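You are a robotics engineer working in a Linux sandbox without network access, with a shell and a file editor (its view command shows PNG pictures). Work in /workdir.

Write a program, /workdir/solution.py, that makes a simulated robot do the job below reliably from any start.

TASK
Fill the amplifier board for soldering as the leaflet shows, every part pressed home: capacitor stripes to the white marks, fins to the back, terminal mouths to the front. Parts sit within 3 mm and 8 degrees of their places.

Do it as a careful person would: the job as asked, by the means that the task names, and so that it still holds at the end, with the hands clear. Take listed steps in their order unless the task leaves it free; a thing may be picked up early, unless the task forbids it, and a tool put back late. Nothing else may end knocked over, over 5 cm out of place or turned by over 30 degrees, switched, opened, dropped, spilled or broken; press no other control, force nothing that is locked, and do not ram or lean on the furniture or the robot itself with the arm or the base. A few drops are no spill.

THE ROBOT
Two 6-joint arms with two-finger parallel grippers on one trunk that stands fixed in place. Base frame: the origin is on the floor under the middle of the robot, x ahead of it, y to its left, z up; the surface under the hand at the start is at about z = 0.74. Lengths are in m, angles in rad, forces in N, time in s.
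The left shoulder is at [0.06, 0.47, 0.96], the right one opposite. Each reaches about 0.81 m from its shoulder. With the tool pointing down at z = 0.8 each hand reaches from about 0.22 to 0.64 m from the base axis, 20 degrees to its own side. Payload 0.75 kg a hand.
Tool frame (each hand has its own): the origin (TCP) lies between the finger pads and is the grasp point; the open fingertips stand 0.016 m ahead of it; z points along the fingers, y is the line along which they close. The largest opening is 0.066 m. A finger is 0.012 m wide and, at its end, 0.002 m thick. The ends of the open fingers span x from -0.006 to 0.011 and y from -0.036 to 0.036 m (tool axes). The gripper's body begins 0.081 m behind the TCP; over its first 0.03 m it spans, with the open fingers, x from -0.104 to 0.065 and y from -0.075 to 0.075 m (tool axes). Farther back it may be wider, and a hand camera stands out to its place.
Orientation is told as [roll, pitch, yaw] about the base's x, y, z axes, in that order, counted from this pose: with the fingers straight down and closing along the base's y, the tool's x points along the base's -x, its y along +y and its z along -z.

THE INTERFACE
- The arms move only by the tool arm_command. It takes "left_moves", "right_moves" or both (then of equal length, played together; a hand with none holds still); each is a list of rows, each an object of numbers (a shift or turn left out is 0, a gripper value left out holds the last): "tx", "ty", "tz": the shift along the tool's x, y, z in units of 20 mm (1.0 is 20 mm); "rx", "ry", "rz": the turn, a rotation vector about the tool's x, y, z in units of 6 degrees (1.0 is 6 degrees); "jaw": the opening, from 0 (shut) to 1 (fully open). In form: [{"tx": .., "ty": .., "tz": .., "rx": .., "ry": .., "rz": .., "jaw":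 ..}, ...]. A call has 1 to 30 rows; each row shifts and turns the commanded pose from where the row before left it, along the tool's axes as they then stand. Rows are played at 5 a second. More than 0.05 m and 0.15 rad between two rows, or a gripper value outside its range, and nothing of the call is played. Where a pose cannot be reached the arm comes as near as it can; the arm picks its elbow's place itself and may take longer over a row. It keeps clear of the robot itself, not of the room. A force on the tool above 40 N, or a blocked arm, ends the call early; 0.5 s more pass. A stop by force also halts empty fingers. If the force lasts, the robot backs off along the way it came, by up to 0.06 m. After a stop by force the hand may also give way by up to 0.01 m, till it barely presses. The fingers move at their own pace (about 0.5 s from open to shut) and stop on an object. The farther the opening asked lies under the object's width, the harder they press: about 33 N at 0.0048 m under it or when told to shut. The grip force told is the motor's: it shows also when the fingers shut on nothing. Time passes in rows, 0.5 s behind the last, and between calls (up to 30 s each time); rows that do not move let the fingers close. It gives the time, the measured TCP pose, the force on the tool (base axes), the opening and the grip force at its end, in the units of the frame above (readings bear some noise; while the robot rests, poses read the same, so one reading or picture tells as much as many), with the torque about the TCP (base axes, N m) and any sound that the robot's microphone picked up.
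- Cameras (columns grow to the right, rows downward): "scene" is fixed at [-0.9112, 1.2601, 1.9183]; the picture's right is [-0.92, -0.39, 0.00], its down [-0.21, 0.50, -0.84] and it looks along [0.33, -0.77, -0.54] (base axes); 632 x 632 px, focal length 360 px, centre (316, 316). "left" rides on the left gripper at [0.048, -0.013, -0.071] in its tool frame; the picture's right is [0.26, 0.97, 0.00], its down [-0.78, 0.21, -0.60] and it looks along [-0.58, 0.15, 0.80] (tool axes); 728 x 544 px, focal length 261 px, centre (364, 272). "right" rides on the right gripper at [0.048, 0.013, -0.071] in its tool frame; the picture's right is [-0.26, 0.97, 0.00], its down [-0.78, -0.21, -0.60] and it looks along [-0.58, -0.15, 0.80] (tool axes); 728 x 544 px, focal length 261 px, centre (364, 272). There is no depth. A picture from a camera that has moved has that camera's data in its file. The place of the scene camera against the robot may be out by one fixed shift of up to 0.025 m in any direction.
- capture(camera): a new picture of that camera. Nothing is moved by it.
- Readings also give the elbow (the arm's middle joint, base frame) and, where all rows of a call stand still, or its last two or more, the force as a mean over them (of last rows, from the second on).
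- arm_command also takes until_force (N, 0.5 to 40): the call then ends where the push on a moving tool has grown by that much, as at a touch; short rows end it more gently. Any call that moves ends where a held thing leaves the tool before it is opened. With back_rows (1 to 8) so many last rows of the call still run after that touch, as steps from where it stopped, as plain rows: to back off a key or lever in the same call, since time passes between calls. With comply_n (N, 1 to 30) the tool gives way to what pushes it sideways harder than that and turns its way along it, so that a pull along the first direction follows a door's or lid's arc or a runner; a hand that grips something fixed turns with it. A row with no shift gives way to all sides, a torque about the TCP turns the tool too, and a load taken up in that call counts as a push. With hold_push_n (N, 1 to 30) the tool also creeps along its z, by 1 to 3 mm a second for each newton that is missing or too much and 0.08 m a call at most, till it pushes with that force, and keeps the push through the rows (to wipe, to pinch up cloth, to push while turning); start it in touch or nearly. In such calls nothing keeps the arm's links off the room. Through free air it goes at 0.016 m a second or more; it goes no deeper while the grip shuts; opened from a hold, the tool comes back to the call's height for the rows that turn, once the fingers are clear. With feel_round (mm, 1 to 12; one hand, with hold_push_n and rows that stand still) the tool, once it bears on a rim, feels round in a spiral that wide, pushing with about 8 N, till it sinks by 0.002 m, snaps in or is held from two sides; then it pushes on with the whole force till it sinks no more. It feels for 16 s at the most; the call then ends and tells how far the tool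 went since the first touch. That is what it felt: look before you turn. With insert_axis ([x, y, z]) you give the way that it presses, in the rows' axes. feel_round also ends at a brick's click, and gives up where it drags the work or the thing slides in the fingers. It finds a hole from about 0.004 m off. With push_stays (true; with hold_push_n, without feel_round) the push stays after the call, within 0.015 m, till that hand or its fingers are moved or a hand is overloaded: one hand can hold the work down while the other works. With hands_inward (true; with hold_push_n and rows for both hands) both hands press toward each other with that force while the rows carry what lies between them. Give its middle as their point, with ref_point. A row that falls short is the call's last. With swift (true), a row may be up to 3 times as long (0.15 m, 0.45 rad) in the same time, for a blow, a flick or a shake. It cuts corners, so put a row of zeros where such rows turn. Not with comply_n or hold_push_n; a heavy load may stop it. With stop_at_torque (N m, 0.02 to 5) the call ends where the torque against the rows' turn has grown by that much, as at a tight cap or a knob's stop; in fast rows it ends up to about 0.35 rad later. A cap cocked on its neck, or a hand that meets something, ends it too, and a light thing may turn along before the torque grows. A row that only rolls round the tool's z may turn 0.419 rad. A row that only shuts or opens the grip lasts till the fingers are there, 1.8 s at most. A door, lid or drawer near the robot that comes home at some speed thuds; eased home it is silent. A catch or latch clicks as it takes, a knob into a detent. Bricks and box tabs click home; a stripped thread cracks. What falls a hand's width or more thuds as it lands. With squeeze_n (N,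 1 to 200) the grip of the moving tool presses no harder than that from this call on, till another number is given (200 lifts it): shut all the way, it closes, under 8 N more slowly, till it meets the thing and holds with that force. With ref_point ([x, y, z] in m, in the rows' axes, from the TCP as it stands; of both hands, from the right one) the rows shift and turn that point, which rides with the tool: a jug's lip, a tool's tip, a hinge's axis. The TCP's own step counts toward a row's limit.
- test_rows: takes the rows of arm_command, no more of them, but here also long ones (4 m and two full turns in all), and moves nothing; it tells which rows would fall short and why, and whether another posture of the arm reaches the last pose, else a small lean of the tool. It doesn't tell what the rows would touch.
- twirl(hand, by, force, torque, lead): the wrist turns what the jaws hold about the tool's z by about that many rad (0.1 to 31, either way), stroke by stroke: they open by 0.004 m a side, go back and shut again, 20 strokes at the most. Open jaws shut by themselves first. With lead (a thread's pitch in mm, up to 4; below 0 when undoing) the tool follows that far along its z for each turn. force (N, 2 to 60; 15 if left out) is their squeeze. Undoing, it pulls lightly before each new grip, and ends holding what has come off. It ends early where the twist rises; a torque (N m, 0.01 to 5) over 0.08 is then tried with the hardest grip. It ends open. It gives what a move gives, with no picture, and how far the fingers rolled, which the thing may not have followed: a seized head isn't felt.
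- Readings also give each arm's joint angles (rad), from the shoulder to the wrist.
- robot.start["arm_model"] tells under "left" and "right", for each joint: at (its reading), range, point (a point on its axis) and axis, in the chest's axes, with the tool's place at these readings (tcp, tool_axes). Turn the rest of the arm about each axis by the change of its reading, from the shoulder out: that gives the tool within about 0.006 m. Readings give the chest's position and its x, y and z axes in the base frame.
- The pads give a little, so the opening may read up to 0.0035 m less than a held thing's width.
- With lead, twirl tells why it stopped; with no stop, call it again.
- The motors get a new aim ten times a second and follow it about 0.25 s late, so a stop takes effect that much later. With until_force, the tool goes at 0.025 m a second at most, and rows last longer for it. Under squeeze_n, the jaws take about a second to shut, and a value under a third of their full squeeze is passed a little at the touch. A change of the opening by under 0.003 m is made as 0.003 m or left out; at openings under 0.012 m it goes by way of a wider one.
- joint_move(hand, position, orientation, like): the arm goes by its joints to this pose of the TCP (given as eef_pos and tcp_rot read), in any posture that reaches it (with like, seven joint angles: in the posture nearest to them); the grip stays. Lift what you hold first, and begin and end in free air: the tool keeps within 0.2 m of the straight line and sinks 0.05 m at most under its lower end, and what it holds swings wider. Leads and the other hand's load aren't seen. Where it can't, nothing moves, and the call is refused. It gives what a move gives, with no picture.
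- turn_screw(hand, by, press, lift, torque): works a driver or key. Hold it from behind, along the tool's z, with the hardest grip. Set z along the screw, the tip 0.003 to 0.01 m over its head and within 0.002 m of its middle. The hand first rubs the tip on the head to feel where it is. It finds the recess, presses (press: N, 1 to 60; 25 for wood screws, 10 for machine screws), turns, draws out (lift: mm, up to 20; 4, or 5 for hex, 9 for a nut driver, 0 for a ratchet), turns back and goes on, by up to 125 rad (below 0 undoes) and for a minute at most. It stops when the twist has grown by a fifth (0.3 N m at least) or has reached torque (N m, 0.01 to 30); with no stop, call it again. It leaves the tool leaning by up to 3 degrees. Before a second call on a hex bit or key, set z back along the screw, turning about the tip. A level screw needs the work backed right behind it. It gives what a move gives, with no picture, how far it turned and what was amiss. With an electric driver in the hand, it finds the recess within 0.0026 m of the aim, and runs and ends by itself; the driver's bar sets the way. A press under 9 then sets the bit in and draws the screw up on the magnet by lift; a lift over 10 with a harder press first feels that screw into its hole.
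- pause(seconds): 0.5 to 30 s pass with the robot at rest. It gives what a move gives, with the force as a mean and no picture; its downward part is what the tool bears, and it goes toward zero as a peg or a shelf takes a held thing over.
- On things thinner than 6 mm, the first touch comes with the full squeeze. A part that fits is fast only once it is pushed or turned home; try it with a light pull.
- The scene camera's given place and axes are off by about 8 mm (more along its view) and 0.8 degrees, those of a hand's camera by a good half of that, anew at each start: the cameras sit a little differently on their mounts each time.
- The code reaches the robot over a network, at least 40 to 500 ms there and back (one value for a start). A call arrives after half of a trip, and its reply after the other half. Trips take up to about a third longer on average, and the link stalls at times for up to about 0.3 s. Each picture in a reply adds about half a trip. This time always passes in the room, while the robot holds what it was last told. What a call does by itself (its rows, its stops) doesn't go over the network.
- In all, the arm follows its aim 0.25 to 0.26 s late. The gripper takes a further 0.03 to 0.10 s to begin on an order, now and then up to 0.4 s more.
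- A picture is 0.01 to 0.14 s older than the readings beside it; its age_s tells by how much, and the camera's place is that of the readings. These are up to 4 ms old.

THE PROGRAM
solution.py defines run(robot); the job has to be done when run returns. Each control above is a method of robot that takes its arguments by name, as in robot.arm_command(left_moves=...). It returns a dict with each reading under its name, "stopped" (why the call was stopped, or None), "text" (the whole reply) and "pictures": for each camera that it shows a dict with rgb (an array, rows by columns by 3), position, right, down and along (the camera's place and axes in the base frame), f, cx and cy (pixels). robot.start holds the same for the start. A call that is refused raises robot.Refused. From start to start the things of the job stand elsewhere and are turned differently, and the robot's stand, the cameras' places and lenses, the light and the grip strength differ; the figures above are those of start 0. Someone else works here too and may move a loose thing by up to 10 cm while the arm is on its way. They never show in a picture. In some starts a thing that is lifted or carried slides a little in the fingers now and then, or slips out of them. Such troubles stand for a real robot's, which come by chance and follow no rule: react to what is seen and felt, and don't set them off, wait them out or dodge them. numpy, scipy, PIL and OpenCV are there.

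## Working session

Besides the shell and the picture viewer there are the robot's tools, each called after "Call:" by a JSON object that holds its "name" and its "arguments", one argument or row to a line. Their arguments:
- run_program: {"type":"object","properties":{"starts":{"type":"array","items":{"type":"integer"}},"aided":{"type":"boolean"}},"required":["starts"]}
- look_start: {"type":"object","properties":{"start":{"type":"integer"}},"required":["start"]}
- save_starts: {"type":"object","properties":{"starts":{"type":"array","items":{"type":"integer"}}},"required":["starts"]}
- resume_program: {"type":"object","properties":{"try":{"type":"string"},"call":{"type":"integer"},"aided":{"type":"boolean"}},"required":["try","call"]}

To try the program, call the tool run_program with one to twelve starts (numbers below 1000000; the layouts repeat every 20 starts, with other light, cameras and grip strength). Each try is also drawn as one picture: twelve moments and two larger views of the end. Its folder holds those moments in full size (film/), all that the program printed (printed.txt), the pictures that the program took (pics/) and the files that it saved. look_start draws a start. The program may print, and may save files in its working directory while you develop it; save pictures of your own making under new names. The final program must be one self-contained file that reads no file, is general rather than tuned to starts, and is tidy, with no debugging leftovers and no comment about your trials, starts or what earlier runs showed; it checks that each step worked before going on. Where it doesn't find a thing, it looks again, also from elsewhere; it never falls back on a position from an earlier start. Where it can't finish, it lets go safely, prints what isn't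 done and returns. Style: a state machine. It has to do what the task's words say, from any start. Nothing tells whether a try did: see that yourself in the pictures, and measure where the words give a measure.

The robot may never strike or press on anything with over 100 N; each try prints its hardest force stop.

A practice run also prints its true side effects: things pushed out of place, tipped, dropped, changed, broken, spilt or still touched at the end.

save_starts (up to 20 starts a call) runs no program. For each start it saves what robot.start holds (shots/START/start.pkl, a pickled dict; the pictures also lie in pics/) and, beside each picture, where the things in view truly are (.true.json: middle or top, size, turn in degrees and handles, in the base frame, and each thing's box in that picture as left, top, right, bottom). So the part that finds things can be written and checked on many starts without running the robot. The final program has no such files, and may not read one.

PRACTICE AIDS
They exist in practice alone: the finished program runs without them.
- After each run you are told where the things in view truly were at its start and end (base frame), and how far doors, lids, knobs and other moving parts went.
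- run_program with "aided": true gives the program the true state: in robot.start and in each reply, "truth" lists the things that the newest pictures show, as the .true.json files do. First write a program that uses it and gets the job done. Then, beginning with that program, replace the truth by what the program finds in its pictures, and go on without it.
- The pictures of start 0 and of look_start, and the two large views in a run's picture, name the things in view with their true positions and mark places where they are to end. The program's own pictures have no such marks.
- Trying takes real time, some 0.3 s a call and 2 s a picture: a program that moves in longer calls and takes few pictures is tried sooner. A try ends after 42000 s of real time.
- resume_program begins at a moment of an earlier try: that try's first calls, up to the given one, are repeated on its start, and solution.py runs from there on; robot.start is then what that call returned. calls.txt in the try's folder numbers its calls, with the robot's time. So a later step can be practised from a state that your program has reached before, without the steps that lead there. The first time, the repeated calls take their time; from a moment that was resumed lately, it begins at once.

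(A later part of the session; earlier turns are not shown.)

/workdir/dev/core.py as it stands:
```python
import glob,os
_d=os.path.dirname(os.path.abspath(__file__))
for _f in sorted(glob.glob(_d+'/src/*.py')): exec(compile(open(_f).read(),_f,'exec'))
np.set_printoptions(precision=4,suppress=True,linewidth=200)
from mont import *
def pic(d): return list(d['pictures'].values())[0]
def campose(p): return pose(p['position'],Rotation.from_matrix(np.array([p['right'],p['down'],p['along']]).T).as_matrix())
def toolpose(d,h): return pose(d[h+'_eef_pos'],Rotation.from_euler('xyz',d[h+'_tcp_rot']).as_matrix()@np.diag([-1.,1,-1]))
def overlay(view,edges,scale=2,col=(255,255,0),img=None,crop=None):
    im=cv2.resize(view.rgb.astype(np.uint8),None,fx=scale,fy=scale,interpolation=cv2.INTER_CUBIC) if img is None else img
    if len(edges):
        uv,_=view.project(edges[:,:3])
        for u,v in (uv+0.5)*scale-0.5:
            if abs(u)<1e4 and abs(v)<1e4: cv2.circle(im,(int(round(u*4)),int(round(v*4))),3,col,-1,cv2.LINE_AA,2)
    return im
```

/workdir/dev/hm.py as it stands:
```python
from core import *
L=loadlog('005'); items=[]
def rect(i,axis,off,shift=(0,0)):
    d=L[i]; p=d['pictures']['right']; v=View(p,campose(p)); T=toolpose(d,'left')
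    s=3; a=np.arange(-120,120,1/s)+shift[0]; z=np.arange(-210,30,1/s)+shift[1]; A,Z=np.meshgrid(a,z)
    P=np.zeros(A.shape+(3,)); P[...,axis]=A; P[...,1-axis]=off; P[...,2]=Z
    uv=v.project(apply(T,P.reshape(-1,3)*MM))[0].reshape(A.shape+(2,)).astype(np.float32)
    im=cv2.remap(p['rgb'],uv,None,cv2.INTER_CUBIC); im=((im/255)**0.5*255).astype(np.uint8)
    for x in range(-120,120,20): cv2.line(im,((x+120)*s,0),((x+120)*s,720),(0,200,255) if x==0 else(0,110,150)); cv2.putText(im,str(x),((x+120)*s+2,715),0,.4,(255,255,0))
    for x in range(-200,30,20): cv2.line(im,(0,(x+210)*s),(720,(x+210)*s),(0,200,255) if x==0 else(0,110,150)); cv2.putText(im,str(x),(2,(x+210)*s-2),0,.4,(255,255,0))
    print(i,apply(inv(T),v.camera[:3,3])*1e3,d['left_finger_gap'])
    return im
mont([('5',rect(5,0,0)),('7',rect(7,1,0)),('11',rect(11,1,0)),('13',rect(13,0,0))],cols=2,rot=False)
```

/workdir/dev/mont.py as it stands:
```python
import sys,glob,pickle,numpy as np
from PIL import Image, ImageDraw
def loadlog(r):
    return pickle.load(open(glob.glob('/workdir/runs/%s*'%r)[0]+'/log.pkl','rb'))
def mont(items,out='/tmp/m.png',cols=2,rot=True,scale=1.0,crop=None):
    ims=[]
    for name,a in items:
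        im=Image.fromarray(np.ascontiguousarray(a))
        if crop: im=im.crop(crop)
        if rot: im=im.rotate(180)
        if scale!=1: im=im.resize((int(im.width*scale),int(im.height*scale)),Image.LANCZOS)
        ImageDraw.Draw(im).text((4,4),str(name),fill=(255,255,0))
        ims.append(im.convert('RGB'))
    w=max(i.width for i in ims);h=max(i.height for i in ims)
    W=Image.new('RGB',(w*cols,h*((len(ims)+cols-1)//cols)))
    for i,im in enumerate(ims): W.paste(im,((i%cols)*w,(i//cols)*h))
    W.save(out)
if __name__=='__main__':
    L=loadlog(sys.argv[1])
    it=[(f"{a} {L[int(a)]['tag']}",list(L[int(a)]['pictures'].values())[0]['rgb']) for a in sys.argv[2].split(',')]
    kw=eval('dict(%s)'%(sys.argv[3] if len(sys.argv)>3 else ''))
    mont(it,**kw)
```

View /tmp/m.png

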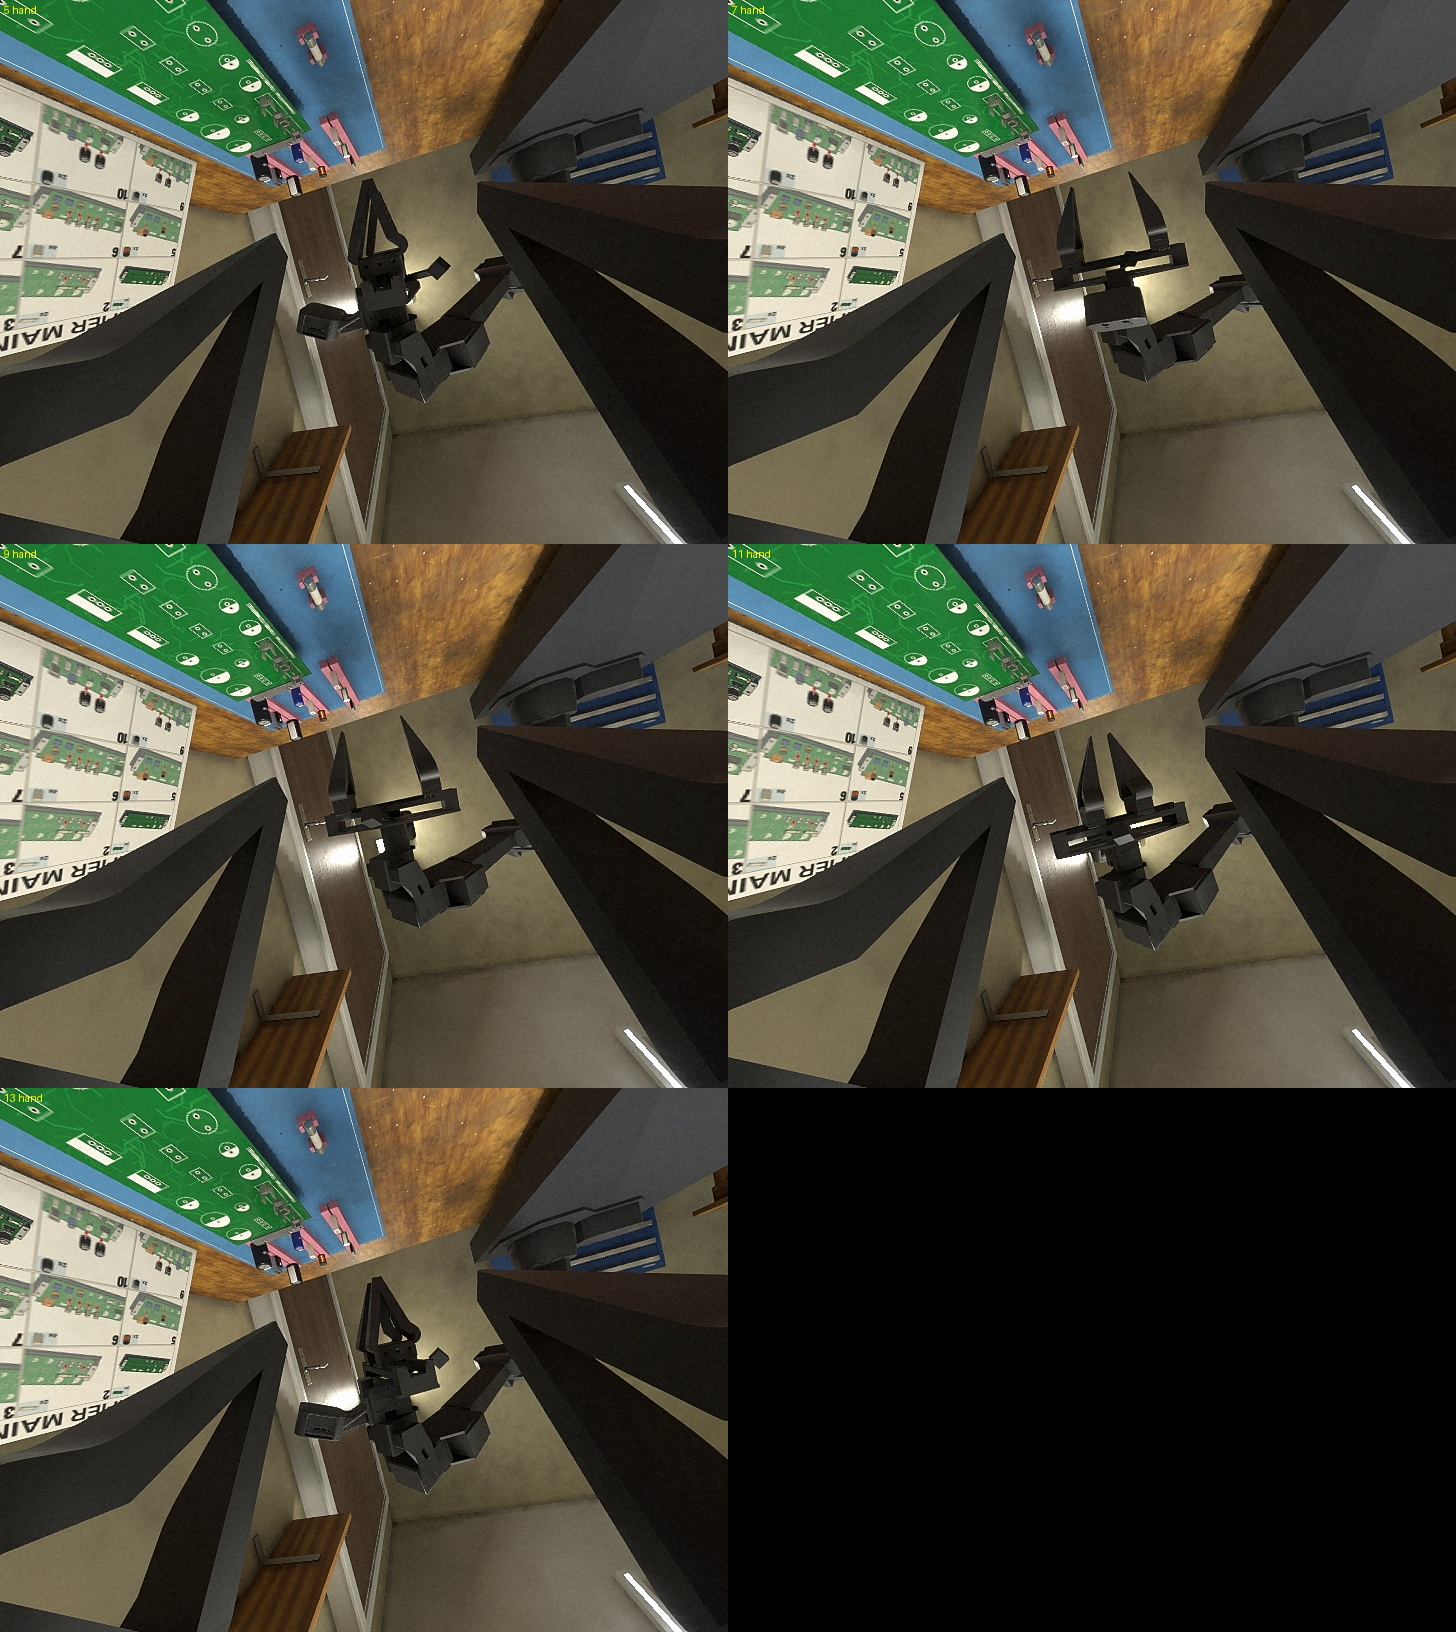

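```bash
cd /workdir/dev; sed -i "s/T=toolpose(d,'left')/d=L[i-1]; T=toolpose(d,'left')/" hm.py; python3 hm.py
```

```text
5 [  32.3516 -290.0091  -60.3404] 0.0659
7 [-308.411   -33.4443  -78.9518] 0.0659
11 [283.1529 -78.0661 -54.722 ] 0.0196
13 [ -78.0584 -284.0286  -58.065 ] 0.0196
```

View /tmp/m.png

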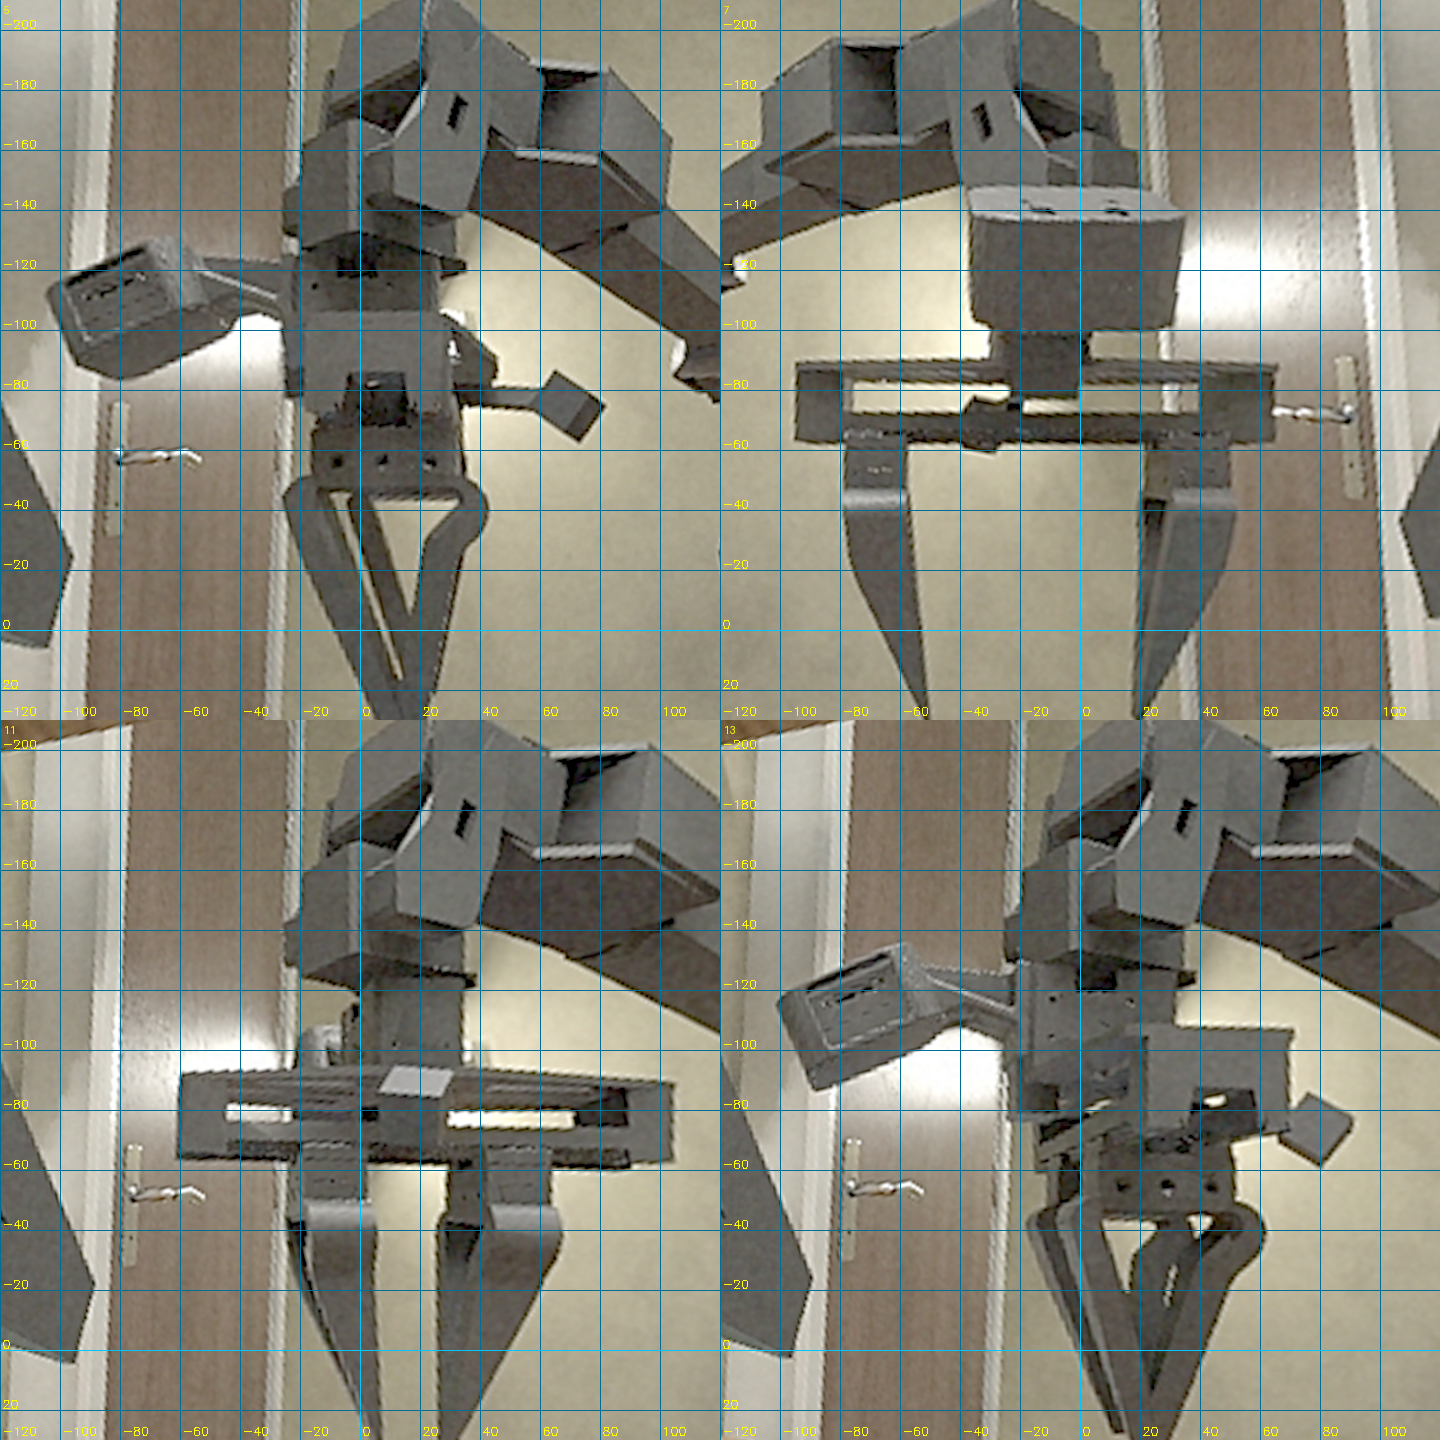

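```bash
cd /workdir/dev; python3 - <<'E'
import json,glob
names={}
for f in glob.glob('../shots/*/pics/*.true.json')+glob.glob('../shots/*/*.true.json'):
    t=json.load(open(f)); t=t if isinstance(t,list) else t.get('things',t)
    for e in t: names.setdefault(e['name'],e)
for k,e in names.items(): print(k,{a:b for a,b in e.items() if a not in('name','box')})
E
cat wm0.py | head -30; python3 mont.py 006 4,8,14,20,63,71 "cols=2" 
```

```text
big capacitor {'centre': [0.64, 0.21, 0.782], 'size': [0.03, 0.03, 0.049], 'yaw': -90.0, 'tilt': 0, 'foot_top_z': [0.758, 0.807]}
medium capacitor {'centre': [0.565, 0.21, 0.777], 'size': [0.018, 0.018, 0.039], 'yaw': -90.0, 'tilt': 0, 'foot_top_z': [0.758, 0.797]}
slim capacitor {'centre': [0.49, 0.28, 0.773], 'size': [0.013, 0.013, 0.031], 'yaw': 90.0, 'tilt': 0, 'foot_top_z': [0.758, 0.789]}
cement resistor {'centre': [0.49, 0.21, 0.774], 'size': [0.014, 0.01, 0.033], 'yaw': -90.0, 'tilt': 0, 'foot_top_z': [0.758, 0.791]}
copper coil {'centre': [0.565, 0.35, 0.772], 'size': [0.018, 0.018, 0.028], 'yaw': -90.0, 'tilt': 0, 'foot_top_z': [0.758, 0.786]}
finned transistor {'centre': [0.645, 0.28, 0.777], 'size': [0.024, 0.016, 0.039], 'yaw': -90.0, 'tilt': 0, 'foot_top_z': [0.758, 0.797]}
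speaker relay {'centre': [0.64, -0.28, 0.774], 'size': [0.029, 0.013, 0.032], 'yaw': 90.0, 'tilt': 0, 'foot_top_z': [0.758, 0.79]}
bridge rectifier {'centre': [0.49, 0.35, 0.772], 'size': [0.03, 0.006, 0.028], 'yaw': -90.0, 'tilt': 0, 'foot_top_z': [0.758, 0.786]}
terminal block {'centre': [0.49, -0.21, 0.771], 'size': [0.02, 0.013, 0.026], 'yaw': -90.0, 'tilt': 0, 'foot_top_z': [0.758, 0.784]}
cartridge fuse {'centre': [0.459, 0.045, 0.764], 'size': [0.038, 0.01, 0.01], 'yaw': -90.0, 'tilt': 11, 'foot_top_z': [0.758, 0.77]}
bare amplifier board {'centre': [0.575, 0.0, 0.779], 'size': [0.32, 0.13, 0.055], 'yaw': -90.0, 'tilt': 0, 'foot_top_z': [0.752, 0.806]}
blue job board {'centre': [0.565, 0.0, 0.752], 'size': [0.8, 0.31, 0.025], 'yaw': -90.0, 'tilt': 0, 'foot_top_z': [0.74, 0.765]}
from core import *
WHITE=(1,0.3,1)
PINS={'big':(5,-5),'medium':(3.75,-3.75),'slim':(2.75,-2.75),'coil':(6,-6),'resistor':(4.5,-4.5),'terminal':(5,-5),'transistor':(5.5,0,-5.5),'relay':(11,-4,-11),'rectifier':(12.5,2.5,-5,-12.5),'fuse':()}
PL=[('big',43,113),('big',43,66),('medium',43,23),('transistor',41,-20),('transistor',41,-64),('relay',43,-112),('rectifier',0,110),('slim',0,62),('resistor',0,28),('resistor',0,-3),('resistor',0,-34),('resistor',0,-65),('coil',0,-108),('fuse',-43,112.5),('fuse',-43,61.7),('medium',-43,18),('slim',-43,-15),('coil',-43,-47),('terminal',-43,-82),('terminal',-43,-117)]
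P0=dict(big=16.9,medium=10.9,coil=10.9,slim=8.2,resx=12.8,resy=17,terx=15.8,tery=22.8,relx=15.8,rely=32,recx=9,recy=33,trax=18.4,tray=27.2,trao=4.8,traf=3.8,fusx=18,fusy=46,f1=112.5,f2=61.7,fx=-43,pad=2.5,hole=1.2,lw=0.35,
 pz=38.,px=10.,py=0.,ex=65.,ey=140.,th=1.6,
 sw=14.,s0=185.,s1=375.,sh=13.,slot=1.5,bi=6.,bx=155.,by=400.,cy=14.5,cl=3.5,ci=5.5,co=10.,ch=10.,cx=-106.)
def pcb_edges(p):
    E=[]
    for k,x,y in PL:
        if k=='fuse': y=p['f1'] if y>100 else p['f2']; x=p['fx']
        c=np.array([x,y,0.])*MM
        if k in('big','medium','slim'):
            r=p[k]*MM
            E+=[arc(c,r,LINE,WHITE,(np.pi+0.1,2*np.pi-0.1)),arc(c,r+p['lw']*MM,STEP,WHITE,(0,np.pi)),segment(c+EX*r,c+EX*2.5*MM,EY,STEP,WHITE),segment(c-EX*r,c-EX*2.5*MM,EY,STEP,WHITE)]
        elif k=='coil': E.append(arc(c,p[k]*MM,LINE,WHITE))
        elif k=='transistor':
            a,b,m,w=(p['trao']-p['trax']/2)*MM,(p['trao']+p['trax']/2+p['lw'])*MM,p['traf']*MM,p['tray']/2*MM
            E+=[segment(c+[a,-w,0],c+[a,w,0],EX,LINE,WHITE),rectangle(c+EX*(m+b)/2,(b-m,2*w+2*p['lw']*MM),STEP,WHITE)]
            E+=[segment(c+[a,s*w,0],c+[m,s*w,0],EY,LINE,WHITE) for s in(-1,1)]
        else: E.append(rectangle(c,(p[k[:3]+'x']*MM,p[k[:3]+'y']*MM),LINE,WHITE))
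        for o in PINS[k]:
            E.append(arc(c+EY*o*MM,p['hole']*MM,STEP,(-1,-1,-1)))
            if not(k in('big','medium','slim') and o>0): E.append(arc(c+EY*o*MM,p['pad']*MM,STEP,WHITE,pitch=2.5*MM))
    E.append(segment(np.array([p['ex'],-138,0])*MM,np.array([p['ex'],138,0])*MM,-EX,STEP,(0,1,-1),4*MM))
    E.append(segment(np.array([-p['ex'],-138,-p['th']])*MM,np.array([-p['ex'],138,-p['th']])*MM,EX,STEP,(0,1,-1),4*MM))
    return carried(pose(np.array([p['px'],p['py'],p['pz']])*MM),np.vstack(E))
def solids(p):
    S=[Box((x-p['sw'],s*p['s0'],0),(x+p['sw'],s*p['s1'],p['sh'])) for x in(-75,0,75) for s in(-1,1)]
    S+=[Box((p['cx']+a*p['ci'],s*45+b*p['cy']-p['cl'],0),(p['cx']+a*p['co'],s*45+b*p['cy']+p['cl'],p['ch'])) for s in(-1,1) for a in(-1,1) for b in(-1,1)]
```

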